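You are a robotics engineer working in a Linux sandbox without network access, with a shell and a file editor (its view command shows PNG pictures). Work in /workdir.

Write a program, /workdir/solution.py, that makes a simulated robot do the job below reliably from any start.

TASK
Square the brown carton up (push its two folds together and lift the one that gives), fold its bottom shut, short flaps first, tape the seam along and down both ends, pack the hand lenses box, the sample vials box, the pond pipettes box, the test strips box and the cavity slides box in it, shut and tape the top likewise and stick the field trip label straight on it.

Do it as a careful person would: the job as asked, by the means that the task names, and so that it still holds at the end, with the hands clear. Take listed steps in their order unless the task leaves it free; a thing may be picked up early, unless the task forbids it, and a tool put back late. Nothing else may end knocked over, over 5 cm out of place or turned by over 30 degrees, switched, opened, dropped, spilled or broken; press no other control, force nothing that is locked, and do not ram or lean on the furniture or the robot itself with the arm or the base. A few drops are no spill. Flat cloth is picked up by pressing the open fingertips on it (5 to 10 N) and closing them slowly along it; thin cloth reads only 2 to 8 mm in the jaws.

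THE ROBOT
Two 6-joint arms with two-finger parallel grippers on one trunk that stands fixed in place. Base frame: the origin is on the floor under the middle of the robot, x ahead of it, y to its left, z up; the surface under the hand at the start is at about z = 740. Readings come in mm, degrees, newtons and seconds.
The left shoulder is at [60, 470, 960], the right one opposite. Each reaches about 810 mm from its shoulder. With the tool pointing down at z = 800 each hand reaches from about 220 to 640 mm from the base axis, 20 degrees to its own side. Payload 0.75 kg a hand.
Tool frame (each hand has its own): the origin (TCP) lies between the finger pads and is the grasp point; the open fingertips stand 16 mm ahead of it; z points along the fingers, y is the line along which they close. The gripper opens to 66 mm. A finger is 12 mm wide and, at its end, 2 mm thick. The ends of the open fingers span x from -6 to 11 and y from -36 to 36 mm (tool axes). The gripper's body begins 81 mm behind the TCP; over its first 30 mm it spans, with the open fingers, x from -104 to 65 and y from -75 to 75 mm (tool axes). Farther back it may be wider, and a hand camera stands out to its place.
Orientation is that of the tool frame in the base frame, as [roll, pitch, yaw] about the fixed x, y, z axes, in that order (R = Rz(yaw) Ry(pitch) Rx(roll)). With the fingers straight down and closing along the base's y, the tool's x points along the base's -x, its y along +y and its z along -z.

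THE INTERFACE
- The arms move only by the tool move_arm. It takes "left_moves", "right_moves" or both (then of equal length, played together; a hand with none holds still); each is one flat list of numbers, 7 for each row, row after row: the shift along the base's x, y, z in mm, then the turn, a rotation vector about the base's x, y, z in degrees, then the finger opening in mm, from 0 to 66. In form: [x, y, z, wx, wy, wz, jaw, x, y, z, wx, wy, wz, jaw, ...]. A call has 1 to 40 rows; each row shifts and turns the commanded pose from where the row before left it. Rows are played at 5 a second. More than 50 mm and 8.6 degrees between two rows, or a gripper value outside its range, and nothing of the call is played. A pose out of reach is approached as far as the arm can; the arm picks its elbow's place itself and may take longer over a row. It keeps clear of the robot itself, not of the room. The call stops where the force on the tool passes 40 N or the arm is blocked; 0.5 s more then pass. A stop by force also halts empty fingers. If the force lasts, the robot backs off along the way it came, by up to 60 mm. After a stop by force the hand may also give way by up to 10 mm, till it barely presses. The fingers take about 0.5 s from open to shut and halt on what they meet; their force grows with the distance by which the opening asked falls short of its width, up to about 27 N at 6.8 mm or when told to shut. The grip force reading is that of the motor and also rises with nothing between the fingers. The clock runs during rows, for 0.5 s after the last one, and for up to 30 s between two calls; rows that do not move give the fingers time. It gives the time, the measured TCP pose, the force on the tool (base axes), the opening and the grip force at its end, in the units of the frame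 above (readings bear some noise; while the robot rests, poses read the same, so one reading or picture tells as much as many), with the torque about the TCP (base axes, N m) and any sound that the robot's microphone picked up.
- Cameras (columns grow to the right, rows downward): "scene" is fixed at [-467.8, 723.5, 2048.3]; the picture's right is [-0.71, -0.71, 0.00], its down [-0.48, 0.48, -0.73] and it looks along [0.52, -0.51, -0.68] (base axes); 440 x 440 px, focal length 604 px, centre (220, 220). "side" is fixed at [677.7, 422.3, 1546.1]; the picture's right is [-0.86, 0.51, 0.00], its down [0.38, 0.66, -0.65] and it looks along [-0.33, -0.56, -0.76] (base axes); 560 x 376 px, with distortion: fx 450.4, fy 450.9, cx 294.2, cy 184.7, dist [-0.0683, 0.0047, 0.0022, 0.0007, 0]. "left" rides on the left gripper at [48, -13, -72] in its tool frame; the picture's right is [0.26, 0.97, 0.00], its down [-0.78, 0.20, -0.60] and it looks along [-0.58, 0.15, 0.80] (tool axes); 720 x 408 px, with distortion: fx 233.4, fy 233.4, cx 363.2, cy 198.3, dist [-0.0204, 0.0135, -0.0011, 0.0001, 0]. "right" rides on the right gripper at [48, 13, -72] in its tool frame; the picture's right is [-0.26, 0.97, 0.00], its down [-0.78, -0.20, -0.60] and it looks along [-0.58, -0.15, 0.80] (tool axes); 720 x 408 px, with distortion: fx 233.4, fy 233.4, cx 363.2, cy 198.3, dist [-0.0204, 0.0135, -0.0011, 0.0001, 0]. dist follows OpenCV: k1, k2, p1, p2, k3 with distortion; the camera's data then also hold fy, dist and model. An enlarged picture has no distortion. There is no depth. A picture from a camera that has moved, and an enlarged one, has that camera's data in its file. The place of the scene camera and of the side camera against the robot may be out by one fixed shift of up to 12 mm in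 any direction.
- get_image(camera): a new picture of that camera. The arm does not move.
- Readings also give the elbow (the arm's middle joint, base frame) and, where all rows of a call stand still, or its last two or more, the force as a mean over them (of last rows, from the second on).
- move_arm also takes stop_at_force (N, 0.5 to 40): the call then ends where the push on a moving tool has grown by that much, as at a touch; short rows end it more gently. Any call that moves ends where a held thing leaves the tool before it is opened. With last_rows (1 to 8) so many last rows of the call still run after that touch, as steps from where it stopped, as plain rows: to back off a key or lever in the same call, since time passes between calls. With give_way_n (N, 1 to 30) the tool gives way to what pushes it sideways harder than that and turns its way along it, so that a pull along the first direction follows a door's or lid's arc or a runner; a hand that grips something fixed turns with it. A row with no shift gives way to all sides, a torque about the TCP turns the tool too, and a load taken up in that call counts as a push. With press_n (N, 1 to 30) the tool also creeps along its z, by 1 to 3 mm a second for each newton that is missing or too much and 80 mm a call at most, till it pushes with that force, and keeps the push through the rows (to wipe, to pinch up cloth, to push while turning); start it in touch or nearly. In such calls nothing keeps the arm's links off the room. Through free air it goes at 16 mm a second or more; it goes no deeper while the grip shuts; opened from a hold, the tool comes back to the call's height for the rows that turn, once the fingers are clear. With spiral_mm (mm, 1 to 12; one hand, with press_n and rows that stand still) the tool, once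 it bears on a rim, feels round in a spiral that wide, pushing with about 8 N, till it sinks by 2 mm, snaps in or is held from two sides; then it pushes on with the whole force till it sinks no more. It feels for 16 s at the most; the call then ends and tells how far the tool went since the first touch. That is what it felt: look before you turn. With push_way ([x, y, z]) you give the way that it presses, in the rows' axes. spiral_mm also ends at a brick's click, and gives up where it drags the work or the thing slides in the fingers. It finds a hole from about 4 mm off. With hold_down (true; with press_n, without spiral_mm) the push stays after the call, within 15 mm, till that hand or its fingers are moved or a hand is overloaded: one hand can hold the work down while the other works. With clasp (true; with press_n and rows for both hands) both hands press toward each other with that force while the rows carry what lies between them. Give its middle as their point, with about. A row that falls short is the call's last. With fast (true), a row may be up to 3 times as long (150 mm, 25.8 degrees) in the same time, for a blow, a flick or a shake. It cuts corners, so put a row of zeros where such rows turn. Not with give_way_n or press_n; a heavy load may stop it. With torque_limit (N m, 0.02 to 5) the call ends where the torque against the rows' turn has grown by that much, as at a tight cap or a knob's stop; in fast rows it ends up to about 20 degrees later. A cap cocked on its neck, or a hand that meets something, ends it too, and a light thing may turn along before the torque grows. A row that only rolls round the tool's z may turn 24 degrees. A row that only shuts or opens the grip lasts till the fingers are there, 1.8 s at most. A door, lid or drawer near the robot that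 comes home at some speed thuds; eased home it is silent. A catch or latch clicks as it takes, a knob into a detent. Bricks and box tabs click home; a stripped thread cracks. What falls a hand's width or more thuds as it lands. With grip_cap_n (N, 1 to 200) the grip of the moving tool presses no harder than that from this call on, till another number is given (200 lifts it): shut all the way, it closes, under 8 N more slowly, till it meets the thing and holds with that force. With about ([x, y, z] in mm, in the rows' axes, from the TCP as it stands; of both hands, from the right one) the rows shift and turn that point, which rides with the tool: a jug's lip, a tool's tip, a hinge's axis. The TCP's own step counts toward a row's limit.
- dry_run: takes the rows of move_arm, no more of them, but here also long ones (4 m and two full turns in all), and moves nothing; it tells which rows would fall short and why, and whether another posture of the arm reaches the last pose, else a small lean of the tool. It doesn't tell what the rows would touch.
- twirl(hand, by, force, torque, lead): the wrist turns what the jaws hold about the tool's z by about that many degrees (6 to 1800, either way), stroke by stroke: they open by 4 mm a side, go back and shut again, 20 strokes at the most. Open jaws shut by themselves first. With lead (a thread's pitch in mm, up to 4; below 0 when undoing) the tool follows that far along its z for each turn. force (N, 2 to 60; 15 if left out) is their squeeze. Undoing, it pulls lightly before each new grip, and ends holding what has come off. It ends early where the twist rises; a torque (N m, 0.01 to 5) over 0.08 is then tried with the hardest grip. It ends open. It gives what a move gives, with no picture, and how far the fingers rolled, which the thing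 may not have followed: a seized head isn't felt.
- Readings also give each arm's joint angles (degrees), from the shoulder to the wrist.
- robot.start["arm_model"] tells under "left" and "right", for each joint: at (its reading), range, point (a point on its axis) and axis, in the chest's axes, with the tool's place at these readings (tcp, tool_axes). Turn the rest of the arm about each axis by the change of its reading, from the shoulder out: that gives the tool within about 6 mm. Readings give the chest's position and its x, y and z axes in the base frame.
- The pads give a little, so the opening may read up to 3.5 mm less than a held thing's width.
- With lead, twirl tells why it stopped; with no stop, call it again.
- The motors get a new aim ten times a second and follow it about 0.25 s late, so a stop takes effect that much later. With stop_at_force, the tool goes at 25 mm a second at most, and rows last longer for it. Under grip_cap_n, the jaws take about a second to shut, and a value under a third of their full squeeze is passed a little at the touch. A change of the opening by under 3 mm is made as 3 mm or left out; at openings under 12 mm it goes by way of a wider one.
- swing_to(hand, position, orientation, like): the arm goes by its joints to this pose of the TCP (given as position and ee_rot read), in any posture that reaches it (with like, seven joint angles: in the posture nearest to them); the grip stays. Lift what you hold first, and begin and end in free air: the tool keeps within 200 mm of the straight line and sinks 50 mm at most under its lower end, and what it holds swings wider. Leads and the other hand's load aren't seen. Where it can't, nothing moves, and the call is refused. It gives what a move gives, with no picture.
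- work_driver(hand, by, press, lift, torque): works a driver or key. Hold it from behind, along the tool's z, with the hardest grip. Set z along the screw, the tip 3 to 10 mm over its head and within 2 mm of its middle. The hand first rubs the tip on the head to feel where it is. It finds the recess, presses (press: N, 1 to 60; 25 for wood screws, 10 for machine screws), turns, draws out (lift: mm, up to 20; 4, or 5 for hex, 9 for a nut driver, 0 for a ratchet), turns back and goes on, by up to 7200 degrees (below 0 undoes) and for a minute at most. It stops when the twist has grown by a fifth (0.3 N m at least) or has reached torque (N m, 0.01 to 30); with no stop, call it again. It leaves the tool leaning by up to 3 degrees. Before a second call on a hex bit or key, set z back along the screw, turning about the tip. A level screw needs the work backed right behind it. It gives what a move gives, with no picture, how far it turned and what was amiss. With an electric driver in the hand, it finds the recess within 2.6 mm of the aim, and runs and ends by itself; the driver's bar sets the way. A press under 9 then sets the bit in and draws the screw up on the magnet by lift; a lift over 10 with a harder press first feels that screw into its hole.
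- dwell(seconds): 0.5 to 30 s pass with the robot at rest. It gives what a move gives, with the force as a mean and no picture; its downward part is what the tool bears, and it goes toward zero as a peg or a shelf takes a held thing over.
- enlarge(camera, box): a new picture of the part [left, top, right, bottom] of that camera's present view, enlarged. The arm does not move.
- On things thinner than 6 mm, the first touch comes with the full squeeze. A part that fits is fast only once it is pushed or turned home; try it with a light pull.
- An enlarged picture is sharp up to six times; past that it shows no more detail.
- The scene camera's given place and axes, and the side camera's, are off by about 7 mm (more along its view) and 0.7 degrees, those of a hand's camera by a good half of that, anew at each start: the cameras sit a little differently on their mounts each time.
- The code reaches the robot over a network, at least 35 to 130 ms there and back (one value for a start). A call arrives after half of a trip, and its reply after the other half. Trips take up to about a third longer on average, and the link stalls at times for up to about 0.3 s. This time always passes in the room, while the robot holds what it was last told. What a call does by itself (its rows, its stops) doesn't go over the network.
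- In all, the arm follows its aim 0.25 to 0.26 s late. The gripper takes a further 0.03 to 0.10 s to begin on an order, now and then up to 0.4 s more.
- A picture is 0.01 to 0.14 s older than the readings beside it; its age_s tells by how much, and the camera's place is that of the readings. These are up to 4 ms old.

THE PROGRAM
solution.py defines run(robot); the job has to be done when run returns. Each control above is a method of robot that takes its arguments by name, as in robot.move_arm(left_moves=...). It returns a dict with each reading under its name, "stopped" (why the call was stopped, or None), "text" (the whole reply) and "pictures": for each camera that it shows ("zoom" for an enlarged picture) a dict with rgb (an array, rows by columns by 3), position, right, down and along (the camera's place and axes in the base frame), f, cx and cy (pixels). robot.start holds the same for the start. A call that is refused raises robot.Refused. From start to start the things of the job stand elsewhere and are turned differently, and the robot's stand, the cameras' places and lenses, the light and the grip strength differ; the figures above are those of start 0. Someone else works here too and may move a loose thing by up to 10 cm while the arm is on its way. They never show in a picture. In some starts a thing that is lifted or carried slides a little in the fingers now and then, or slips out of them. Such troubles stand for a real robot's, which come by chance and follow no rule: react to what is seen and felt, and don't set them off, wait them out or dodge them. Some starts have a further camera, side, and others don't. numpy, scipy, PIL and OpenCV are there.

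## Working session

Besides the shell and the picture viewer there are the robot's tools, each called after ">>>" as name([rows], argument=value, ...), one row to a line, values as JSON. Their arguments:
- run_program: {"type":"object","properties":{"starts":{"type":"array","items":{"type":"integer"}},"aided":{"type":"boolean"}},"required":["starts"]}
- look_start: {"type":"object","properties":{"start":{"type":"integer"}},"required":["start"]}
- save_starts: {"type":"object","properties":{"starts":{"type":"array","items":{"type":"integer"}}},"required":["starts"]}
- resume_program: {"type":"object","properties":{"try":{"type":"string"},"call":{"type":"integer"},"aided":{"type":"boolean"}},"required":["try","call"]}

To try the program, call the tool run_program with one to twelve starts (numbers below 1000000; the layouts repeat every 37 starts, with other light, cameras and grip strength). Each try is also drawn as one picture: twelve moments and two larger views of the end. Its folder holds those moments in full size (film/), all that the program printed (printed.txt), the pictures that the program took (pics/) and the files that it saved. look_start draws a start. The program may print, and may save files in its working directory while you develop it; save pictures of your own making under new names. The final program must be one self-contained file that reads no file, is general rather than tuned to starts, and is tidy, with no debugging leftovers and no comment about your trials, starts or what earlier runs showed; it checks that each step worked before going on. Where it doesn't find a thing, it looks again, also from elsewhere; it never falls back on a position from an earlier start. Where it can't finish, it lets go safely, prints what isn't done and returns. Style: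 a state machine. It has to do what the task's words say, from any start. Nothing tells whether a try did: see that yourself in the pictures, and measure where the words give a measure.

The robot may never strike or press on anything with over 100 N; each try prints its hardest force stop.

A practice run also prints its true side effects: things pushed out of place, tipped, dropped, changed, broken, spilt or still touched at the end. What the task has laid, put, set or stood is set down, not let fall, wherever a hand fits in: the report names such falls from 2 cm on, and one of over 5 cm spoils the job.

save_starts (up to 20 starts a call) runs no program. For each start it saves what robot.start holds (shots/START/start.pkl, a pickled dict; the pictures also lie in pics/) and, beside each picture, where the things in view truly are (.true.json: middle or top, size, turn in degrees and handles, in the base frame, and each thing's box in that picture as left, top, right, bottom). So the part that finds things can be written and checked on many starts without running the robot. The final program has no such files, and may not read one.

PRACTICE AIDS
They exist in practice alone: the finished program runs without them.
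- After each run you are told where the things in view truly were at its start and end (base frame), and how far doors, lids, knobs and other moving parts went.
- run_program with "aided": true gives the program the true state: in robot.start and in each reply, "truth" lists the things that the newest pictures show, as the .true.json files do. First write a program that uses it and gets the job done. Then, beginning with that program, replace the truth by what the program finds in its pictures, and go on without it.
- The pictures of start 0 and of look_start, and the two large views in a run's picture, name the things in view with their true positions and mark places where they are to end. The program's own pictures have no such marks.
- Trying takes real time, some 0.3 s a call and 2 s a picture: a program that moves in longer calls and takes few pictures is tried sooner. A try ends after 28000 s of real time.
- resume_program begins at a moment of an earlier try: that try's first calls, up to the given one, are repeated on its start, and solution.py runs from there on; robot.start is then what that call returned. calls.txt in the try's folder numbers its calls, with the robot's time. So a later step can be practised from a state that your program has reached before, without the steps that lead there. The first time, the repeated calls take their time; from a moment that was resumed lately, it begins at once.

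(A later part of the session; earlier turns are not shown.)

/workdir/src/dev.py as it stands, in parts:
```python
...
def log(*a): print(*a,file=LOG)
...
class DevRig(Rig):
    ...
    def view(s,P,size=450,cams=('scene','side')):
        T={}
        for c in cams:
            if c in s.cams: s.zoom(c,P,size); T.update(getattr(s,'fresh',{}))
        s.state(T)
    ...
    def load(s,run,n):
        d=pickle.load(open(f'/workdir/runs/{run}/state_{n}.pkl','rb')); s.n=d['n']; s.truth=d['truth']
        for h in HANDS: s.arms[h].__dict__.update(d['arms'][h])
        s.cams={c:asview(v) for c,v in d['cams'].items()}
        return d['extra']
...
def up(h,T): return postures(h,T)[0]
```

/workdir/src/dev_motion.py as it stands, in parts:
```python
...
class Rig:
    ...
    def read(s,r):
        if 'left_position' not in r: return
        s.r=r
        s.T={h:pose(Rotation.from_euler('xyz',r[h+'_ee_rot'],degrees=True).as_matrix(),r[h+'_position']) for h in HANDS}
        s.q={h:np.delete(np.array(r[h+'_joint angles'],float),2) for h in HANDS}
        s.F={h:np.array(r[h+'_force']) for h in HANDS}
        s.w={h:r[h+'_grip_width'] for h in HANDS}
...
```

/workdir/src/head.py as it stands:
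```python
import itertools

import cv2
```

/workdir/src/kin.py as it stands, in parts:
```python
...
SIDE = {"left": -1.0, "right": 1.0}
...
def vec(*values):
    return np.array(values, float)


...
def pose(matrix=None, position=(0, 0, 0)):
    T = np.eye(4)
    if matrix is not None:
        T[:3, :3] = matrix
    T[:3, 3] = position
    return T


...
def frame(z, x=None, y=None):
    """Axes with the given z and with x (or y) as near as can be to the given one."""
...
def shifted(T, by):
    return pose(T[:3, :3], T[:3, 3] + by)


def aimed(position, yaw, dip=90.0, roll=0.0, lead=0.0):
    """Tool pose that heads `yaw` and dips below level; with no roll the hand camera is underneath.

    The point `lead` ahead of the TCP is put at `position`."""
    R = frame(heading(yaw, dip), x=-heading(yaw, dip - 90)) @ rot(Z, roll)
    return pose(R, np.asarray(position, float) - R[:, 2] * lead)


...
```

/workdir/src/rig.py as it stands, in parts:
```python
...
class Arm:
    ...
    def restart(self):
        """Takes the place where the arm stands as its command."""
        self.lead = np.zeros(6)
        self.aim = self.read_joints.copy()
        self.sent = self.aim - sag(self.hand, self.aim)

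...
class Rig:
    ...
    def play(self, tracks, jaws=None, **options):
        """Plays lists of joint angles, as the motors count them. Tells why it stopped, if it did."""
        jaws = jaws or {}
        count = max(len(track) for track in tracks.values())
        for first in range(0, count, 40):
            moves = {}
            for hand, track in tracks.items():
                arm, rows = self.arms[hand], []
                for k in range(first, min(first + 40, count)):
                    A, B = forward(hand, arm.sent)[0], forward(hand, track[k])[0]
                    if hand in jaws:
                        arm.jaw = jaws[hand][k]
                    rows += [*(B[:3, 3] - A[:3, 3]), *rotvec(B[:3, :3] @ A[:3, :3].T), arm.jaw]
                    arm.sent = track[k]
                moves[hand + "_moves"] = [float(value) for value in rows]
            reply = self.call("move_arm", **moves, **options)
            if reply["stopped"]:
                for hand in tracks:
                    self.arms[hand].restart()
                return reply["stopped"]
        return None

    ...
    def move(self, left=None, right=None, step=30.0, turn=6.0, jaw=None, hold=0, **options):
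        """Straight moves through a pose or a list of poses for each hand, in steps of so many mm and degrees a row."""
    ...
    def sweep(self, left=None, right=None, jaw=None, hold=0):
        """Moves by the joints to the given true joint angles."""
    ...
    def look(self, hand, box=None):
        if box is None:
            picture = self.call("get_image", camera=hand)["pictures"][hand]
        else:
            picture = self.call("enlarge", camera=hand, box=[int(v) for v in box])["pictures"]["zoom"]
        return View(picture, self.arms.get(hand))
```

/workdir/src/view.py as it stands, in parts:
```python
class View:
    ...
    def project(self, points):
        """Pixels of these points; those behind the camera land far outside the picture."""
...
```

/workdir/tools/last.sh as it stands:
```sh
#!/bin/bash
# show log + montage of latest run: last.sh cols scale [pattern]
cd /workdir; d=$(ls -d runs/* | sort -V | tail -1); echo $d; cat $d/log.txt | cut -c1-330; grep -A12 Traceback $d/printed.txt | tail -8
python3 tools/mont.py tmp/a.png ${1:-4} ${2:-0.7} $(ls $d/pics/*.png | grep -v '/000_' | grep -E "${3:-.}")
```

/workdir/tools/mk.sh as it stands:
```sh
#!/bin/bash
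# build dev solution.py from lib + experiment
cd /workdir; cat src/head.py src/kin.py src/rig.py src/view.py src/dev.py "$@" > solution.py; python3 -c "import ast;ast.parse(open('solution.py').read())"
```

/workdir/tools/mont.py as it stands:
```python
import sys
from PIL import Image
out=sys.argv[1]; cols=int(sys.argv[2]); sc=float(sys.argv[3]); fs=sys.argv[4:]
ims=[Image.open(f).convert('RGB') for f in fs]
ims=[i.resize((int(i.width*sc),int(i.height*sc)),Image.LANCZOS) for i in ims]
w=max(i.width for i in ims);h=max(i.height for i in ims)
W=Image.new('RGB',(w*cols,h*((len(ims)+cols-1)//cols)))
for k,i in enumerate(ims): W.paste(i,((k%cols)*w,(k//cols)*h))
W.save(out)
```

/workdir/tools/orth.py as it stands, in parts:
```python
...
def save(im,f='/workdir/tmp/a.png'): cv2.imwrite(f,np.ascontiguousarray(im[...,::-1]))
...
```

>>> resume_program(try="017_start8", call=38, aided=true)

```text
start 8: the program ran to its end; ended at 73 s after 17 calls; force stops 2, the hardest at 40 N; side effects: pond box is still touched; pond box right is still touched; pond box left is still touched; picture: runs/018_start8/film.png
truly, at the start (base frame, mm): brown carton middle [390.0, -133.0, 743.0], turned -90.0 degrees; hand lenses box middle [283.0, 62.0, 756.0], turned -134.0 degrees; brown carton inside top [350.0, -133.0, 815.0], turned -90.0 degrees; sample vials box middle [438.0, 75.0, 757.0], turned 179.0 degrees; pond pipettes box middle [421.0, 240.0, 754.0], turned -88.0 degrees; test strips box middle [286.0, 250.0, 753.0], turned -109.0 degrees; cavity slides box middle [590.0, 115.0, 751.0], turned 120.0 degrees; field trip label middle [598.0, -108.0, 815.0], turned -90.0 degrees; brown carton back wall middle [390.0, -273.0, 752.0], turned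 to 178.0 degrees (shut 90.0, open 0.0); brown carton back top flap middle [471.0, -273.0, 752.0], turned to 0.0 degrees (shut 90.0, open 0.0); brown carton front top flap middle [471.0, -133.0, 743.0], turned to 0.0 degrees (shut 90.0, open 0.0); brown carton left wall middle [390.0, -98.0, 750.0], turned to 2.0 degrees (shut 90.0, open 0.0); brown carton back bottom flap middle [309.0, -273.0, 752.0], turned to 0.0 degrees (shut 90.0, open 0.0); brown carton left top flap middle [467.0, -98.0, 750.0], turned to 0.0 degrees (shut 90.0, open 0.0); brown carton front bottom flap middle [309.0, -133.0, 743.0], turned to 0.0 degrees (shut 90.0, open 0.0); brown carton left bottom flap middle [313.0, -98.0, 750.0], turned to 0.0 degrees (shut 90.0, open 0.0)
truly, at the end (base frame, mm): brown carton middle [401.0, -135.0, 755.0], turned -90.0 degrees; hand lenses box middle [283.0, 62.0, 756.0], turned -134.0 degrees; brown carton inside top [361.0, -127.0, 827.0], turned -90.0 degrees; sample vials box middle [438.0, 75.0, 757.0], turned 179.0 degrees; pond pipettes box middle [421.0, 240.0, 754.0], turned -88.0 degrees; test strips box middle [286.0, 250.0, 753.0], turned -109.0 degrees; cavity slides box middle [590.0, 115.0, 751.0], turned 120.0 degrees; field trip label middle [598.0, -108.0, 815.0], turned -90.0 degrees; brown carton left wall middle [401.0, -100.0, 758.0], turned to 2.0 degrees (shut 90.0, open 0.0); brown carton right wall middle [400.0, -309.0, 778.0], turned to 2.0 degrees (shut 90.0, open 0.0); brown carton left bottom flap middle [323.0, -100.0, 758.0], turned to 0.0 degrees (shut 90.0, open 0.0); brown carton back wall middle [400.0, -273.0, 780.0], turned to 178.0 degrees (shut 90.0, open 0.0); brown carton front bottom flap middle [319.0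, -135.0, 755.0], turned to 0.0 degrees (shut 90.0, open 0.0); brown carton back bottom flap middle [319.0, -273.0, 780.0], turned to 0.0 degrees (shut 90.0, open 0.0); brown carton left top flap middle [478.0, -100.0, 758.0], turned to 0.0 degrees (shut 90.0, open 0.0); brown carton front top flap middle [482.0, -135.0, 755.0], turned to 0.0 degrees (shut 90.0, open 0.0)
truly, parts that move: brown carton back wall turns from 90 (shut) to 0 (open) degrees: 178 at the start, 178 to 178 on the way, 178 at the end; brown carton back top flap turns from 90 (shut) to 0 (open) degrees: 0 at the start, 0 to 0 on the way, 0 at the end; brown carton front top flap turns from 90 (shut) to 0 (open) degrees: 0 at the start, 0 to 0 on the way, 0 at the end; brown carton left wall turns from 90 (shut) to 0 (open) degrees: 2 at the start, 2 to 2 on the way, 2 at the end; brown carton back bottom flap turns from 90 (shut) to 0 (open) degrees: 0 at the start, 0 to 0 on the way, 0 at the end; brown carton left top flap turns from 90 (shut) to 0 (open) degrees: 0 at the start, 0 to 0 on the way, 0 at the end; brown carton front bottom flap turns from 90 (shut) to 0 (open) degrees: 0 at the start, 0 to 0 on the way, 0 at the end; brown carton left bottom flap turns from 90 (shut) to 0 (open) degrees: 0 at the start, 0 to 0 on the way, 0 at the end
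```

```bash
cd /workdir && tools/last.sh 3 0.6
```

```text
runs/018_start8
39 t58 l p[364.4 -14.6 757.3] e[-0.6  0.9 -0.8] F[-6.  9.  3.] w0.0 r p[ 364.4 -392.2  763.8] e[-0.6  0.3 -2.3] F[ 1. -1.  3.] w0.0 
40 t60 l p[369.6 -21.2 756.4] e[12.6 14.3 -1.7] F[-10.  22.  10.] w0.0 r p[ 366.7 -387.   761.5] e[  3.7 -21.5  -4.6] F[  4. -14.   1.] w0.0 
   TRUTH {'brown carton': ([395.0, -134.0, 743.0], -91.0, 0)} Bb=0 Bt=0 Bw=178 Fb=0 Ft=0 Lb=0 Lt=0 Lw=2
42 t62 r p[ 369.3 -386.6  770.6] e[  6.3 -22.3  -1.5] F[  4. -14.  -8.] w0.0 
   TRUTH {'brown carton': ([396.0, -134.0, 746.0], -91.0, 1)} Bb=0 Bt=0 Bw=178 Fb=0 Ft=0 Lb=0 Lt=0 Lw=2
44 t64 r p[ 370.1 -386.5  778.1] e[  7.1 -23.7  -2. ] F[  5. -15.  -7.] w0.0 
   TRUTH {'brown carton': ([396.0, -134.0, 748.0], -91.0, 3)} Bb=0 Bt=0 Bw=178 Fb=0 Ft=0 Lb=0 Lt=0 Lw=2
46 t66 r p[ 369.2 -385.   787.8] e[  6.2 -24.3  -2.3] F[  3. -14.  -5.] w0.0 
   TRUTH {'brown carton': ([396.0, -133.0, 751.0], -91.0, 4)} Bb=0 Bt=0 Bw=178 Fb=0 Ft=0 Lb=0 Lt=0 Lw=2
48 t68 r p[ 369.9 -383.4  802.3] e[  6.9 -25.4  -1.8] F[  2. -16.  -5.] w0.0 
   TRUTH {'brown carton': ([397.0, -133.0, 755.0], -91.0, 7)} Bb=0 Bt=0 Bw=178 Fb=0 Ft=0 Lb=0 Lt=0 Lw=2
52 t69 l p[372.1 -22.5 757.1] e[20.1 23.  -1.1] F[-0. -1.  1.] w0.0 r p[ 375.1 -383.9  803. ] e[ 12.1 -36.4  -1.1] F[ 0.  1. -2.] w0.0 stopped in row 5 (left hand): the force on the tool passed its limit at 40 N (the readings are from after the stop); the commanded pose is now the measured one stops so far=1, the hardest at 40 N
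   TRUTH {'brown carton': ([399.0, -134.0, 756.0], -90.0, 7)} Bb=0 Bt=0 Bw=178 Fb=0 Ft=0 Lb=0 Lt=0 Lw=2
54 t72 l p[373.2 -24.4 757. ] e[26.2 31.1 -1.2] F[-2.  1.  0.] w0.0 r p[ 376.5 -385.6  802.3] e[ 13.5 -48.1  -1.9] F[ 0. -0. -1.] w0.0 stopped in row 13 (left hand): the force on the tool passed its limit at 40 N (the readings are from after the stop); the commanded pose is now the measured one stops so far=2, the hardest at 40 
   TRUTH {'brown carton': ([401.0, -135.0, 755.0], -90.0, 7)} Bb=0 Bt=0 Bw=178 Fb=0 Ft=0 Lb=0 Lt=0 Lw=2
```

View /workdir/tmp/a.png

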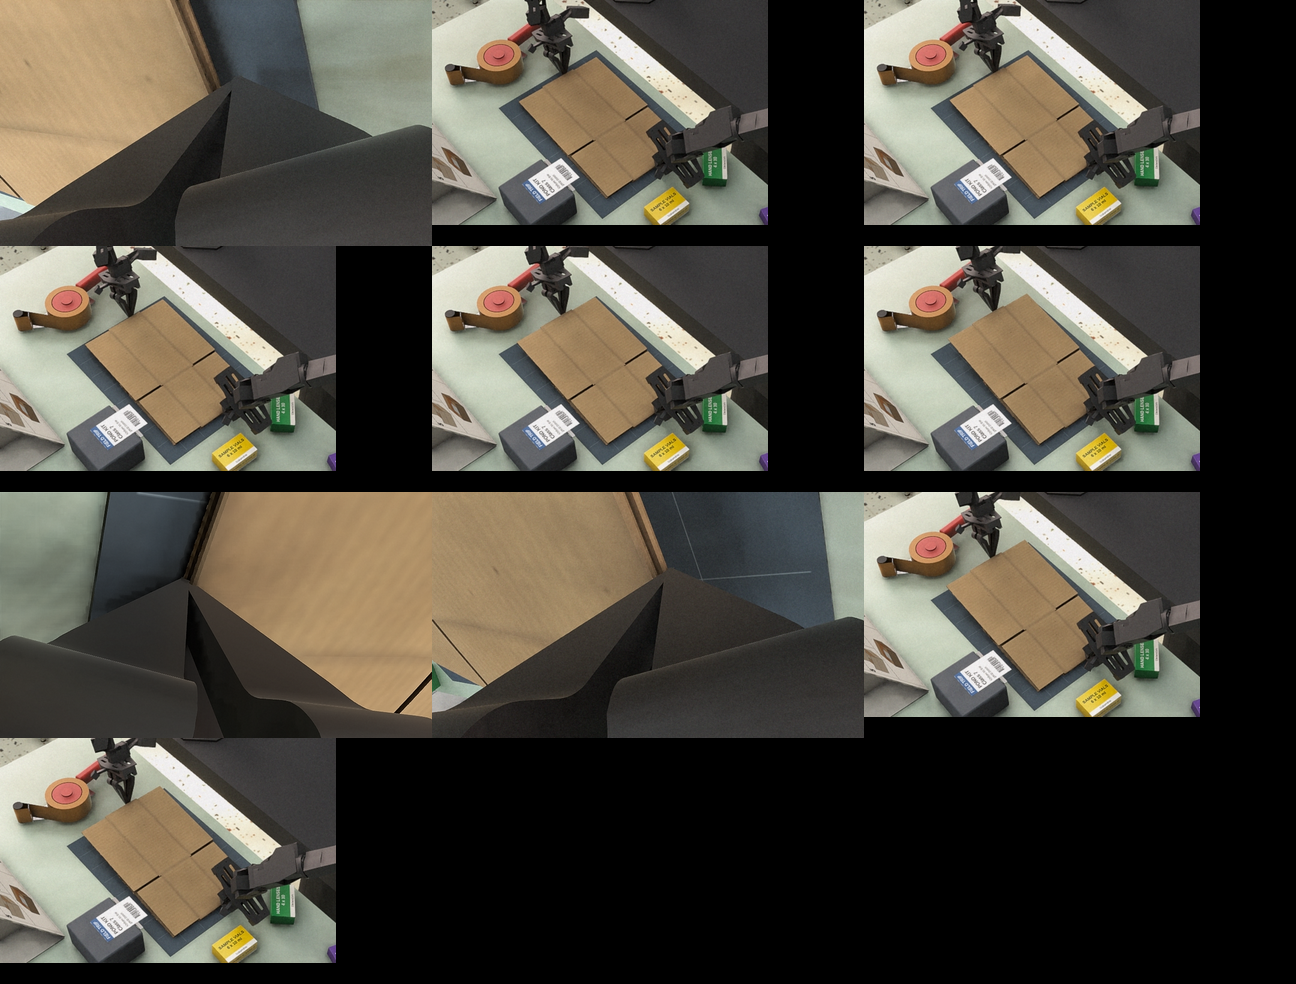

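```bash
cd /workdir && cat > exp/e12.py <<'EOF'
def tipped(p,z,x=None,y=None,lead=16):
    R=frame(vec(*z),x=x,y=y); return pose(R,np.asarray(p,float)-R[:,2]*lead)
def run(robot):
    g=DevRig(robot); g.load('011_start8',31)
    C=vec(390,-133,740)
    P=lambda u,v,w: C+vec(v,-u,w)
    L=lambda u,v,w: tipped(P(u,v,w),(0.25,-0.45,-1),y=vec(1,0,0))
    R=lambda u,w,dip=75: aimed(P(u,-10,w),90,dip,lead=16)
    log(up('left',L(20,-120,120)),L(0,0,0)[:3,0])
    g.sweep(left=up('left',L(15,-122,120)),right=up('right',R(262,120)),jaw={'left':0,'right':40})
    g.move(left=L(15,-122,30),right=R(262,25),step=25)
    g.move(left=L(15,-122,13),right=R(262,8),step=5,hold=1); g.look('left')
    g.move(left=L(15,-113,13),step=3,hold=1); g.look('left')
    g.move(left=L(15,-113,0),step=3,hold=1); g.look('left');g.view(P(70,0,40),520,('side',))
    g.move(right=R(240,8),step=4,hold=1)
    def at(a):
        below=min(25,a*0.8); 
        return R(105+142*np.cos(np.radians(a))-9-0.27*below,8+142*np.sin(np.radians(a))-below)
    g.move(right=[at(a) for a in range(3,16,3)],step=8,hold=1); g.view(P(70,0,40),520,('side',))
    g.move(right=[at(a) for a in range(20,31,5)],step=15,hold=1); g.view(P(70,0,40),520)
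    g.save()
EOF
tools/mk.sh exp/e12.py
```

```text
(no output)
```

>>> resume_program(try="011_start8", call=31, aided=true)

```text
start 8: the program ran to its end; ended at 62 s after 15 calls; force stops 0; side effects: none; picture: runs/019_start8/film.png
truly, at the start (base frame, mm): brown carton middle [390.0, -133.0, 743.0], turned -90.0 degrees; hand lenses box middle [283.0, 62.0, 756.0], turned -134.0 degrees; brown carton inside top [350.0, -133.0, 815.0], turned -90.0 degrees; sample vials box middle [438.0, 75.0, 757.0], turned 179.0 degrees; pond pipettes box middle [421.0, 240.0, 754.0], turned -88.0 degrees; test strips box middle [286.0, 250.0, 753.0], turned -109.0 degrees; cavity slides box middle [590.0, 115.0, 751.0], turned 120.0 degrees; field trip label middle [598.0, -108.0, 815.0], turned -90.0 degrees; brown carton back wall middle [390.0, -273.0, 752.0], turned to 178.0 degrees (shut 90.0, open 0.0); brown carton back top flap middle [471.0, -273.0, 752.0], turned to 0.0 degrees (shut 90.0, open 0.0); brown carton front top flap middle [471.0, -133.0, 743.0], turned to 0.0 degrees (shut 90.0, open 0.0); brown carton left wall middle [390.0, -98.0, 750.0], turned to 2.0 degrees (shut 90.0, open 0.0); brown carton back bottom flap middle [309.0, -273.0, 752.0], turned to 0.0 degrees (shut 90.0, open 0.0); brown carton left top flap middle [467.0, -98.0, 750.0], turned to 0.0 degrees (shut 90.0, open 0.0); brown carton front bottom flap middle [309.0, -133.0, 743.0], turned to 0.0 degrees (shut 90.0, open 0.0); brown carton left bottom flap middle [313.0, -98.0, 750.0], turned to 0.0 degrees (shut 90.0, open 0.0)
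truly, at the end (base frame, mm): brown carton middle [390.0, -133.0, 743.0], turned -90.0 degrees; hand lenses box middle [283.0, 62.0, 756.0], turned -134.0 degrees; brown carton inside top [350.0, -133.0, 815.0], turned -90.0 degrees; sample vials box middle [438.0, 75.0, 757.0], turned 179.0 degrees; pond pipettes box middle [421.0, 240.0, 754.0], turned -88.0 degrees; test strips box middle [286.0, 250.0, 753.0], turned -109.0 degrees; cavity slides box middle [590.0, 115.0, 751.0], turned 120.0 degrees; field trip label middle [598.0, -108.0, 815.0], turned -90.0 degrees; brown carton front bottom flap middle [309.0, -133.0, 743.0], turned to 0.0 degrees (shut 90.0, open 0.0); brown carton left bottom flap middle [313.0, -98.0, 750.0], turned to 0.0 degrees (shut 90.0, open 0.0); brown carton right wall middle [390.0, -308.0, 746.0], turned to 2.0 degrees (shut 90.0, open 0.0); brown carton back wall middle [390.0, -273.0, 752.0], turned to 178.0 degrees (shut 90.0, open 0.0); brown carton right bottom flap middle [313.0, -308.0, 746.0], turned to -0.0 degrees (shut 90.0, open 0.0); brown carton right top flap middle [467.0, -308.0, 746.0], turned to -0.0 degrees (shut 90.0, open 0.0); brown carton back bottom flap middle [309.0, -273.0, 752.0], turned to 0.0 degrees (shut 90.0, open 0.0); brown carton left wall middle [390.0, -98.0, 750.0], turned to 2.0 degrees (shut 90.0, open 0.0)
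truly, parts that move: brown carton back wall turns from 90 (shut) to 0 (open) degrees: 178 at the start, 178 to 178 on the way, 178 at the end; brown carton back top flap turns from 90 (shut) to 0 (open) degrees: 0 at the start, 0 to 0 on the way, 0 at the end; brown carton front top flap turns from 90 (shut) to 0 (open) degrees: 0 at the start, 0 to 0 on the way, 0 at the end; brown carton left wall turns from 90 (shut) to 0 (open) degrees: 2 at the start, 2 to 2 on the way, 2 at the end; brown carton back bottom flap turns from 90 (shut) to 0 (open) degrees: 0 at the start, 0 to 0 on the way, 0 at the end; brown carton left top flap turns from 90 (shut) to 0 (open) degrees: 0 at the start, 0 to 0 on the way, 0 at the end; brown carton front bottom flap turns from 90 (shut) to 0 (open) degrees: 0 at the start, 0 to 0 on the way, 0 at the end; brown carton left bottom flap turns from 90 (shut) to 0 (open) degrees: 0 at the start, 0 to 0 on the way, 0 at the end
```

```bash
cd /workdir && tools/last.sh 3 0.7
```

```text
runs/019_start8
[ 73.2  49.3  51.9  -7.1  52.3 -11. ] [-0.   0.9 -0.4]
32 t51 l p[ 263.3 -141.   870.9] e[-1.2  0.6 -3.3] F[-4. 14.  1.] w0.0 r p[ 379.8 -399.2  873.4] e[-0.2 -0.1 -2.1] F[ 1. -0.  3.] w40.0 
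33 t52 l p[ 263.3 -140.1  791.9] e[-1.1  1.5  7.7] F[ 1. -1.  3.] w0.0 r p[ 377.6 -398.7  780.1] e[-2.4  0.4 -0.3] F[ 2. -1.  3.] w40.0  left hand out of reach, approached as far as the arm can=row 4 (row 4: the arm would meet the robot's body; short by 10.0 mm and 0.0 degrees)
34 t53 l p[ 263.4 -139.8  790.2] e[-1.   1.8 23. ] F[-0.  2.  4.] w0.0 r p[ 376.6 -398.7  774.6] e[-3.4  0.5 11.2] F[-0. -0.  4.] w40.0  left hand out of reach, approached as far as the arm can=row 1 (row 1: the arm would meet the robot's body; short by 4.0 mm and 0.0 degrees)
36 t55 l p[ 272.6 -139.5  790.4] e[-0.9  2.1 23.2] F[-4. 14.  2.] w0.0 
38 t56 l p[ 274.  -140.4  778.7] e[ 0.6  1.2 24.4] F[-3. 11.  4.] w0.0 
   TRUTH {'brown carton': ([390.0, -133.0, 743.0], -90.0, 0), 'red tape gun': ([439.0, -519.0, 769.0], 10.0, 0)} Bb=0 Bt=0 Bw=178 Fb=0 Lb=0 Lt=0 Lw=2
41 t59 r p[ 379.9 -377.2  774.3] e[-0.1 -0.  10.8] F[-5. -0.  4.] w40.0 
42 t60 r p[ 380.8 -366.8  799.6] e[ 0.8  0.2 11.4] F[-0. -0. -7.] w40.0 
   TRUTH {'brown carton': ([390.0, -133.0, 743.0], -90.0, 0), 'red tape gun': ([439.0, -519.0, 769.0], 10.0, 0)} Bb=0 Bt=0 Bw=178 Fb=0 Lb=0 Lt=0 Lw=2
44 t62 r p[ 380.1 -349.1  822.3] e[ 0.1  0.6 11.8] F[-0.  0. -6.] w40.0 
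   TRUTH {'brown carton': ([390.0, -133.0, 743.0], -90.0, 0), 'red tape gun': ([439.0, -519.0, 769.0], 10.0, 0)} Bb=0 Bt=0 Bw=178 Fb=0 Lb=0 Lt=0 Lw=2 Rb=-0 Rt=-0 Rw=2
SAVED 46
```

View /workdir/tmp/a.png

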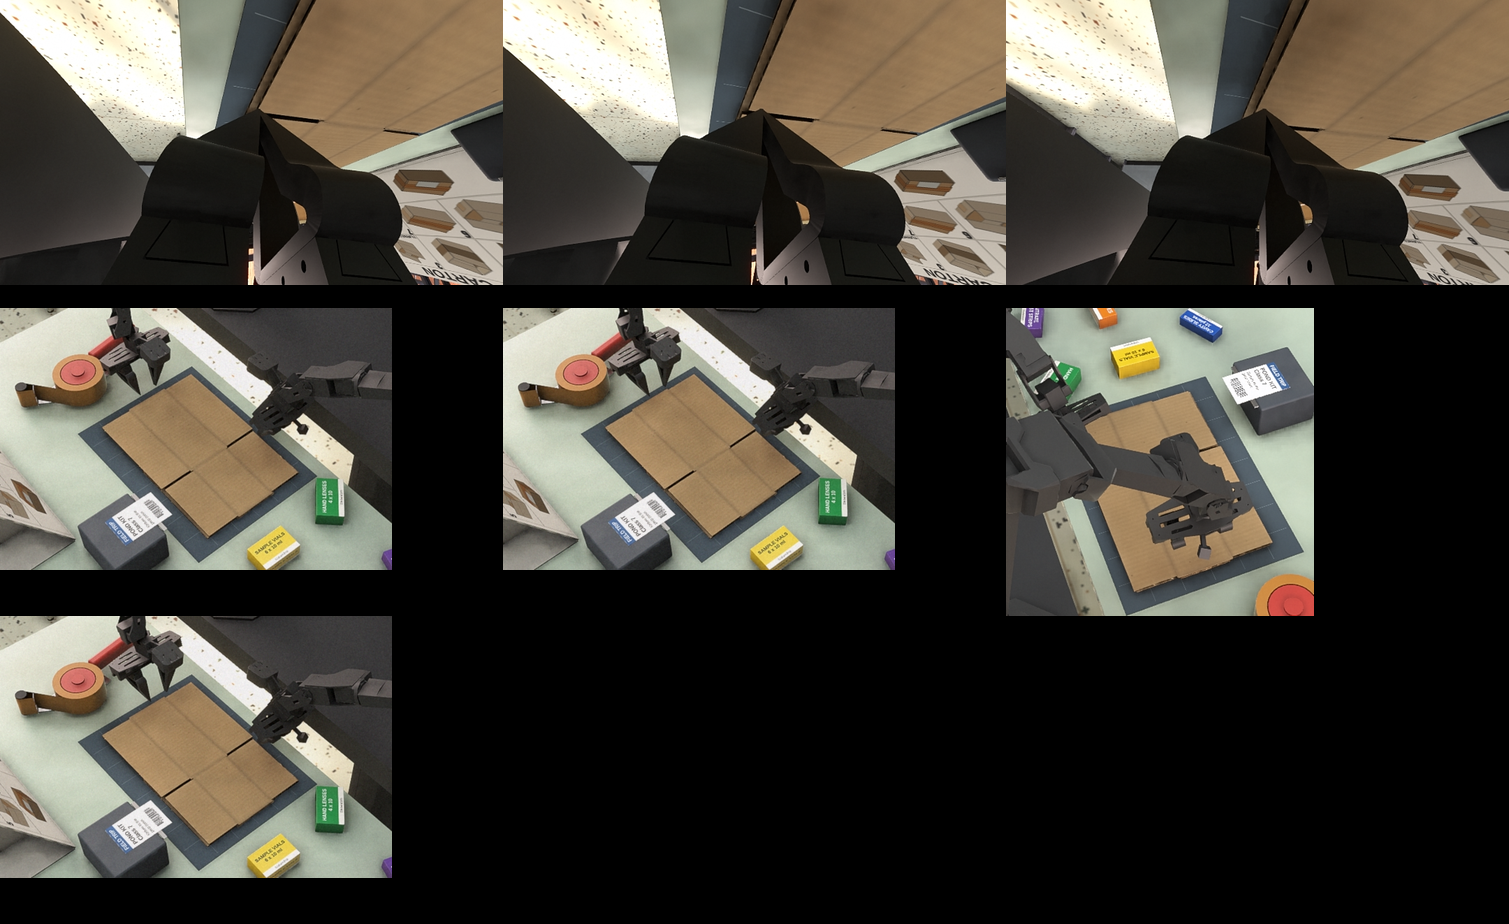

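```bash
cd /workdir && python3 - <<'EOF'
s=open('src/rig.py').read()
s=s.replace('''            if reply["stopped"]:
                for hand in tracks:
                    self.arms[hand].restart()
                return reply["stopped"]
''','''            why = reply["stopped"] or next((str(v) for key, v in reply.items() if "out of reach" in key), None)
            if why:
                for hand in tracks:
                    self.arms[hand].restart()
                return why
''')
open('src/rig.py','w').write(s)
s=open('src/dev.py').read()
s+='''def tipped(p,z,x=None,y=None,lead=16):
    R=frame(vec(*z),x=x,y=y); return pose(R,np.asarray(p,float)-R[:,2]*lead)
'''
open('src/dev.py','w').write(s)
EOF
cat > exp/e12.py <<'EOF'
def run(robot):
    g=DevRig(robot); g.load('011_start8',31)
    C=vec(390,-133,740)
    P=lambda u,v,w: C+vec(v,-u,w)
    L=lambda u,v,w: tipped(P(u,v-6,w),(0.05,-0.45,-1),x=vec(-1,0,0))
    R=lambda u,w,dip=75: aimed(P(u,-10,w),90,dip,lead=16)
    log(up('left',L(20,-120,120)),L(0,0,0)[:3,0])
    g.sweep(left=up('left',L(15,-120,120)),right=up('right',R(262,120)),jaw={'left':0,'right':40})
    g.move(left=L(15,-120,30),right=R(262,25),step=25)
    g.move(left=L(15,-120,11),right=R(262,8),step=5,hold=1); g.look('left')
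    g.move(left=L(15,-109,11),step=3,hold=1); g.look('left')
    g.move(left=L(15,-109,-2),step=3,hold=1); g.look('left');g.view(P(70,0,40),520,('side',))
    g.move(right=R(240,8),step=4,hold=1)
    def at(a):
        below=min(25,a*0.8); 
        return R(105+142*np.cos(np.radians(a))-9-0.27*below,8+142*np.sin(np.radians(a))-below)
    g.move(right=[at(a) for a in range(3,16,3)],step=8,hold=1); g.view(P(70,0,40),520,('side',))
    g.move(right=[at(a) for a in range(20,31,5)],step=15,hold=1); g.view(P(70,0,40),520)
    g.save()
EOF
tools/mk.sh exp/e12.py
```

```text
(no output)
```

>>> resume_program(try="011_start8", call=31, aided=true)

```text
start 8: the program ran to its end; ended at 63 s after 15 calls; force stops 0; side effects: pond box front bottom is still touched; pond box left bottom is still touched; picture: runs/020_start8/film.png
truly, at the start (base frame, mm): brown carton middle [390.0, -133.0, 743.0], turned -90.0 degrees; hand lenses box middle [283.0, 62.0, 756.0], turned -134.0 degrees; brown carton inside top [350.0, -133.0, 815.0], turned -90.0 degrees; sample vials box middle [438.0, 75.0, 757.0], turned 179.0 degrees; pond pipettes box middle [421.0, 240.0, 754.0], turned -88.0 degrees; test strips box middle [286.0, 250.0, 753.0], turned -109.0 degrees; cavity slides box middle [590.0, 115.0, 751.0], turned 120.0 degrees; field trip label middle [598.0, -108.0, 815.0], turned -90.0 degrees; brown carton back wall middle [390.0, -273.0, 752.0], turned to 178.0 degrees (shut 90.0, open 0.0); brown carton back top flap middle [471.0, -273.0, 752.0], turned to 0.0 degrees (shut 90.0, open 0.0); brown carton front top flap middle [471.0, -133.0, 743.0], turned to 0.0 degrees (shut 90.0, open 0.0); brown carton left wall middle [390.0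, -98.0, 750.0], turned to 2.0 degrees (shut 90.0, open 0.0); brown carton back bottom flap middle [309.0, -273.0, 752.0], turned to 0.0 degrees (shut 90.0, open 0.0); brown carton left top flap middle [467.0, -98.0, 750.0], turned to 0.0 degrees (shut 90.0, open 0.0); brown carton front bottom flap middle [309.0, -133.0, 743.0], turned to 0.0 degrees (shut 90.0, open 0.0); brown carton left bottom flap middle [313.0, -98.0, 750.0], turned to 0.0 degrees (shut 90.0, open 0.0)
truly, at the end (base frame, mm): brown carton middle [394.0, -128.0, 743.0], turned -87.0 degrees; hand lenses box middle [283.0, 62.0, 756.0], turned -134.0 degrees; brown carton inside top [355.0, -130.0, 815.0], turned -87.0 degrees; sample vials box middle [438.0, 75.0, 757.0], turned 179.0 degrees; pond pipettes box middle [421.0, 240.0, 754.0], turned -88.0 degrees; test strips box middle [286.0, 250.0, 753.0], turned -109.0 degrees; cavity slides box middle [590.0, 115.0, 751.0], turned 120.0 degrees; field trip label middle [598.0, -108.0, 815.0], turned -90.0 degrees; brown carton front bottom flap middle [313.0, -132.0, 743.0], turned to -0.1 degrees (shut 90.0, open 0.0); brown carton left bottom flap middle [315.0, -97.0, 749.0], turned to 0.5 degrees (shut 90.0, open 0.0); brown carton right wall middle [403.0, -303.0, 746.0], turned to 2.0 degrees (shut 90.0, open 0.0); brown carton right bottom flap middle [326.0, -307.0, 746.0], turned to -0.0 degrees (shut 90.0, open 0.0); brown carton back wall middle [401.0, -268.0, 752.0], turned to 178.0 degrees (shut 90.0, open 0.0); brown carton back bottom flap middle [320.0, -272.0, 752.0], turned to 0.0 degrees (shut 90.0, open 0.0); brown carton left wall middle [393.0, -93.0, 750.0], turned to 2.0 degrees (shut 90.0, open 0.0); brown carton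 right top flap middle [480.0, -299.0, 746.0], turned to -0.0 degrees (shut 90.0, open 0.0)
truly, parts that move: brown carton back wall turns from 90 (shut) to 0 (open) degrees: 178 at the start, 178 to 178 on the way, 178 at the end; brown carton back top flap turns from 90 (shut) to 0 (open) degrees: 0 at the start, 0 to 0 on the way, 0 at the end; brown carton front top flap turns from 90 (shut) to 0 (open) degrees: 0 at the start, 0 to 0 on the way, 0 at the end; brown carton left wall turns from 90 (shut) to 0 (open) degrees: 2 at the start, 2 to 2 on the way, 2 at the end; brown carton back bottom flap turns from 90 (shut) to 0 (open) degrees: 0 at the start, 0 to 0 on the way, 0 at the end; brown carton left top flap turns from 90 (shut) to 0 (open) degrees: 0 at the start, 0 to 0 on the way, 0 at the end; brown carton front bottom flap turns from 90 (shut) to 0 (open) degrees: 0 at the start, -0.1 to 0 on the way, -0.1 at the end; brown carton left bottom flap turns from 90 (shut) to 0 (open) degrees: 0 at the start, 0 to 0.5 on the way, 0.5 at the end
```

```bash
cd /workdir && tools/last.sh 4 0.6
```

```text
runs/020_start8
[70.  51.5 46.8  6.6 58.1 68.3] [-1. -0. -0.]
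32 t51 l p[ 260.9 -139.2  872.5] e[-2.4  2.2 -2.1] F[-5. 14.  1.] w0.0 r p[ 379.5 -399.3  873.5] e[-0.5 -0.2 -2. ] F[ 0. -0.  3.] w40.0 
33 t52 l p[ 262.8 -139.5  783.3] e[-0.5  1.9 -1.3] F[ 2. -2.  3.] w0.0 r p[ 377.4 -398.2  779.2] e[-2.6  0.9 -1.2] F[ 1. -1.  2.] w40.0 
34 t54 l p[ 261.9 -138.8  760.8] e[-1.4  2.6 -4.8] F[-4. 13.  5.] w0.0 r p[ 375.7 -398.1  761.3] e[-4.3  1.1 -2.2] F[-2. -0.  4.] w40.0 
36 t55 l p[ 272.8 -140.8  764.1] e[-1.4  0.6 -1.5] F[-6. 16.  3.] w0.0 
38 t57 l p[ 273.8 -144.5  759.1] e[-0.5 -3.   6.6] F[-4.  8.  8.] w0.0 
   TRUTH {'brown carton': ([391.0, -135.0, 743.0], -90.0, 0), 'red tape gun': ([439.0, -519.0, 769.0], 10.0, 0)} Bb=0 Bt=0 Bw=178 Fb=-0 Lb=0 Lw=2 Rb=-0
41 t59 r p[ 382.1 -385.3  761.3] e[ 2.1 -8.1 -2.1] F[-5. -6.  3.] w39.8 
42 t61 r p[ 379.8 -367.   787.2] e[-0.2  0.  -1. ] F[ 0.  0. -7.] w40.0 
   TRUTH {'brown carton': ([394.0, -128.0, 743.0], -87.0, 0), 'red tape gun': ([439.0, -519.0, 769.0], 10.0, 0)} Bb=0 Bt=0 Bw=178 Fb=-0 Lb=0 Lw=2 Rb=-0
44 t63 r p[ 379.6 -349.4  810.1] e[-0.4  0.3 -0.3] F[ 1. -0. -6.] w40.0 
   TRUTH {'brown carton': ([394.0, -128.0, 743.0], -87.0, 0), 'red tape gun': ([439.0, -519.0, 769.0], 10.0, 0)} Bb=0 Bt=0 Bw=178 Fb=-0 Lb=0 Lw=2 Rb=-0 Rt=-0 Rw=2
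SAVED 46
```

View /workdir/tmp/a.png

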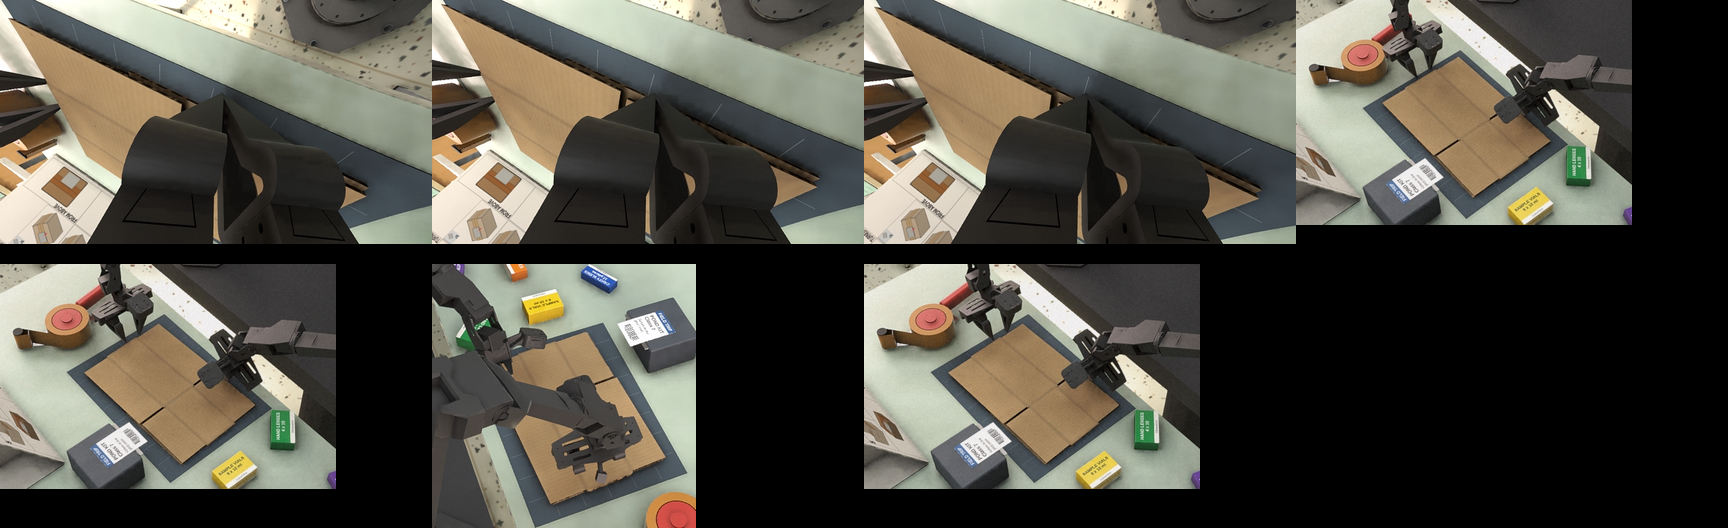

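```bash
cd /workdir && cat > exp/e12.py <<'EOF'
def run(robot):
    g=DevRig(robot); g.load('020_start8',46) if 0 else g.load('011_start8',31)
    C=vec(390,-133,740)
    P=lambda u,v,w: C+vec(v,-u,w)
    L=lambda u,v,w: tipped(P(u,v-6,w),(0.05,-0.45,-1),x=vec(-1,0,0))
    R=lambda u,w,dip=72: aimed(P(u,-98,w),90,dip,lead=16)
    g.sweep(left=up('left',L(15,-120,120)),right=up('right',R(262,120)),jaw={'left':0,'right':20})
    g.move(left=L(15,-120,30),right=R(262,25),step=25)
    g.move(left=L(15,-120,11),right=R(262,8),step=5,hold=1)
    g.move(left=L(15,-109,11),step=3,hold=1)
    g.move(left=L(10,-109,-12),step=3,hold=1); g.look('right',[240,100,480,260]);g.view(P(70,0,40),520,('side',))
    g.move(right=R(238,8),step=4,hold=1)
    def at(a):
        below=min(25,a*0.8); 
        return R(105+142*np.cos(np.radians(a))-10-0.33*below,8+142*np.sin(np.radians(a))-below)
    g.move(right=[at(a) for a in range(3,16,3)],step=5,hold=1); g.view(P(70,0,40),520,('side',))
    g.move(right=[at(a) for a in range(20,31,5)],step=15,hold=1); g.view(P(70,0,40),520)
    g.save()
EOF
tools/mk.sh exp/e12.py
```

```text
(no output)
```

>>> resume_program(try="011_start8", call=31, aided=true)

```text
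start 8: the program ran to its end; ended at 64 s after 13 calls; force stops 0; side effects: pond box left bottom is still touched; pond box front bottom is still touched; picture: runs/021_start8/film.png
truly, at the start (base frame, mm): brown carton middle [390.0, -133.0, 743.0], turned -90.0 degrees; hand lenses box middle [283.0, 62.0, 756.0], turned -134.0 degrees; brown carton inside top [350.0, -133.0, 815.0], turned -90.0 degrees; sample vials box middle [438.0, 75.0, 757.0], turned 179.0 degrees; pond pipettes box middle [421.0, 240.0, 754.0], turned -88.0 degrees; test strips box middle [286.0, 250.0, 753.0], turned -109.0 degrees; cavity slides box middle [590.0, 115.0, 751.0], turned 120.0 degrees; field trip label middle [598.0, -108.0, 815.0], turned -90.0 degrees; brown carton back wall middle [390.0, -273.0, 752.0], turned to 178.0 degrees (shut 90.0, open 0.0); brown carton back top flap middle [471.0, -273.0, 752.0], turned to 0.0 degrees (shut 90.0, open 0.0); brown carton front top flap middle [471.0, -133.0, 743.0], turned to 0.0 degrees (shut 90.0, open 0.0); brown carton left wall middle [390.0, -98.0, 750.0], turned to 2.0 degrees (shut 90.0, open 0.0); brown carton back bottom flap middle [309.0, -273.0, 752.0], turned to 0.0 degrees (shut 90.0, open 0.0); brown carton left top flap middle [467.0, -98.0, 750.0], turned to 0.0 degrees (shut 90.0, open 0.0); brown carton front bottom flap middle [309.0, -133.0, 743.0], turned to 0.0 degrees (shut 90.0, open 0.0); brown carton left bottom flap middle [313.0, -98.0, 750.0], turned to 0.0 degrees (shut 90.0, open 0.0)
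truly, at the end (base frame, mm): brown carton middle [395.0, -131.0, 743.0], turned -88.0 degrees; hand lenses box middle [283.0, 62.0, 756.0], turned -134.0 degrees; brown carton inside top [355.0, -133.0, 815.0], turned -88.0 degrees; sample vials box middle [438.0, 75.0, 757.0], turned 179.0 degrees; pond pipettes box middle [421.0, 240.0, 754.0], turned -88.0 degrees; test strips box middle [286.0, 250.0, 753.0], turned -109.0 degrees; cavity slides box middle [590.0, 115.0, 751.0], turned 120.0 degrees; field trip label middle [598.0, -108.0, 815.0], turned -90.0 degrees; brown carton front bottom flap middle [313.0, -134.0, 743.0], turned to -0.0 degrees (shut 90.0, open 0.0); brown carton left bottom flap middle [316.0, -99.0, 750.0], turned to -0.2 degrees (shut 90.0, open 0.0); brown carton right bottom flap middle [323.0, -309.0, 746.0], turned to 0.1 degrees (shut 90.0, open 0.0); brown carton back bottom flap middle [318.0, -274.0, 752.0], turned to 0.1 degrees (shut 90.0, open 0.0); brown carton left wall middle [394.0, -96.0, 750.0], turned to 2.0 degrees (shut 90.0, open 0.0); brown carton right wall middle [401.0, -306.0, 746.0], turned to 2.0 degrees (shut 90.0, open 0.0); brown carton back wall middle [400.0, -271.0, 752.0], turned to 178.0 degrees (shut 90.0, open 0.0); brown carton front top flap middle [476.0, -128.0, 743.0], turned to 0.3 degrees (shut 90.0, open 0.0)
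truly, parts that move: brown carton back wall turns from 90 (shut) to 0 (open) degrees: 178 at the start, 177.9 to 178 on the way, 178 at the end; brown carton back top flap turns from 90 (shut) to 0 (open) degrees: 0 at the start, 0 to 0 on the way, 0 at the end; brown carton front top flap turns from 90 (shut) to 0 (open) degrees: 0 at the start, 0 to 0.3 on the way, 0.3 at the end; brown carton left wall turns from 90 (shut) to 0 (open) degrees: 2 at the start, 2 to 2.1 on the way, 2 at the end; brown carton back bottom flap turns from 90 (shut) to 0 (open) degrees: 0 at the start, -12.3 to 0.1 on the way, 0.1 at the end; brown carton left top flap turns from 90 (shut) to 0 (open) degrees: 0 at the start, 0 to 0 on the way, 0 at the end; brown carton front bottom flap turns from 90 (shut) to 0 (open) degrees: 0 at the start, -6.8 to 0 on the way, -0 at the end; brown carton left bottom flap turns from 90 (shut) to 0 (open) degrees: 0 at the start, -0.2 to 6.8 on the way, -0.2 at the end
```

```bash
cd /workdir && tools/last.sh 3 0.7
```

```text
runs/021_start8
32 t51 l p[ 260.7 -139.2  872.5] e[-2.5  2.2 -2.1] F[-5. 14.  1.] w0.0 r p[ 292.8 -400.9  876.5] e[ 0.8 -0.9  1.3] F[ 6. -0. -2.] w19.9 
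33 t52 l p[ 263.  -139.3  783.5] e[-0.3  2.1 -1.1] F[ 1. -2.  3.] w0.0 r p[ 289.2 -399.6  779.9] e[-2.8  0.3 -0.3] F[ 1. -1.  3.] w19.9 
34 t54 l p[ 262.9 -138.4  760.7] e[-0.4  3.  -4.9] F[-4. 13.  5.] w0.0 r p[ 288.2 -399.2  761.2] e[-3.8  0.8 -2. ] F[ 0. -0.  4.] w19.9 
35 t55 l p[ 273.3 -140.3  764.4] e[-1.   1.1 -1.2] F[-6. 15.  3.] w0.0 
36 t58 l p[ 274.2 -144.4  758.7] e[-0.  -8.  16.2] F[-2.  4. 16.] w0.0 
   TRUTH {'brown carton': ([392.0, -136.0, 743.0], -90.0, 0), 'red tape gun': ([439.0, -519.0, 769.0], 10.0, 0)} Bb=0 Bw=178 Fb=-0 Ft=0 Lb=0 Lt=0 Lw=2
39 t60 r p[ 291.9 -385.6  760.3] e[-0.1 -9.6 -2.9] F[ -7. -14.  11.] w19.6 
40 t62 r p[ 296.9 -384.   785.6] e[  4.9 -17.9  -2.3] F[  2. -17. -11.] w19.9 
   TRUTH {'brown carton': ([394.0, -134.0, 748.0], -89.0, 2), 'red tape gun': ([439.0, -519.0, 769.0], 10.0, 0)} Bb=-12 Bw=178 Fb=-7 Ft=0 Lb=7 Lt=0 Lw=2
42 t64 r p[ 291.  -348.1  810.4] e[-1.  -0.1  0.2] F[ 1. -0. -6.] w19.9 
   TRUTH {'brown carton': ([395.0, -131.0, 743.0], -88.0, 0)} Bb=0 Bt=0 Bw=178 Fb=-0 Ft=0 Lb=-0 Lt=0 Lw=2 Rb=0 Rw=2
SAVED 44
```

View /workdir/tmp/a.png

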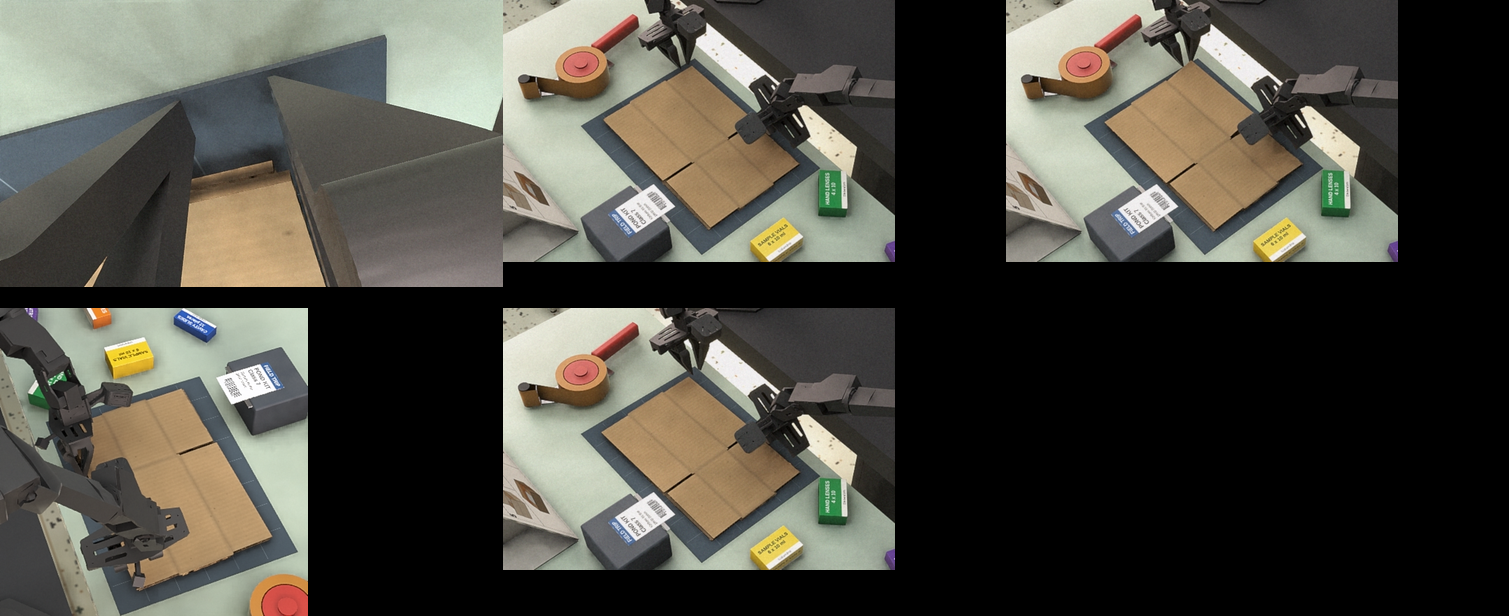

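```bash
cd /workdir && cat >> src/dev.py <<'EOF'
def closeup(g,h,P,size):
    v=g.look(h); u,w=v.project(P); r=max(size/2*v.f/np.linalg.norm(np.array(P)-v.eye),20)
    return g.look(h,[max(0,u-r*1.5),max(0,w-r),min(v.width,u+r*1.5),min(v.height,w+r)])
def camat(h,eye,yaw,dip,roll=0):
    T=aimed((0,0,0),yaw,dip,roll); return shifted(T,np.array(eye)-T[:3,:3]@vec(48,13*SIDE[h],-72))
EOF
cat > exp/e13.py <<'EOF'
def run(robot):
    g=DevRig(robot); g.load('011_start8',31); g.quiet=True
    C=vec(390,-133,740)
    P=lambda u,v,w: C+vec(v,-u,w)
    g.sweep(left=up('left',camat('left',P(-105,-70,125),0,90)),right=up('right',camat('right',P(245,-70,125),0,90)),jaw={'left':66,'right':66},hold=1)
    closeup(g,'left',P(-105,-45,8),40); closeup(g,'right',P(245,-45,8),40)
    g.move(left=camat('left',P(-105,-130,125),0,90),right=camat('right',P(245,-130,125),0,90),hold=1)
    closeup(g,'left',P(-105,-112,8),40); closeup(g,'right',P(245,-112,8),40)
    g.move(left=camat('left',P(-105,-30,225),0,90),right=camat('right',P(35,-70,125),0,90),hold=1)
    closeup(g,'right',P(35,-45,8),40)
    g.move(right=camat('right',P(35,-130,125),0,90),hold=1)
    closeup(g,'right',P(35,-112,8),40)
    g.move(right=camat('right',P(300,-30,200),90,60),left=camat('left',P(-200,-30,200),-90,60))
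    g.move(right=camat('right',P(380,-60,65),90,20),left=camat('left',P(-240,-60,65),-90,20),hold=1)
    closeup(g,'left',P(-105,-45,6),50); closeup(g,'right',P(245,-45,8),50)
EOF
tools/mk.sh exp/e13.py
```

```text
(no output)
```

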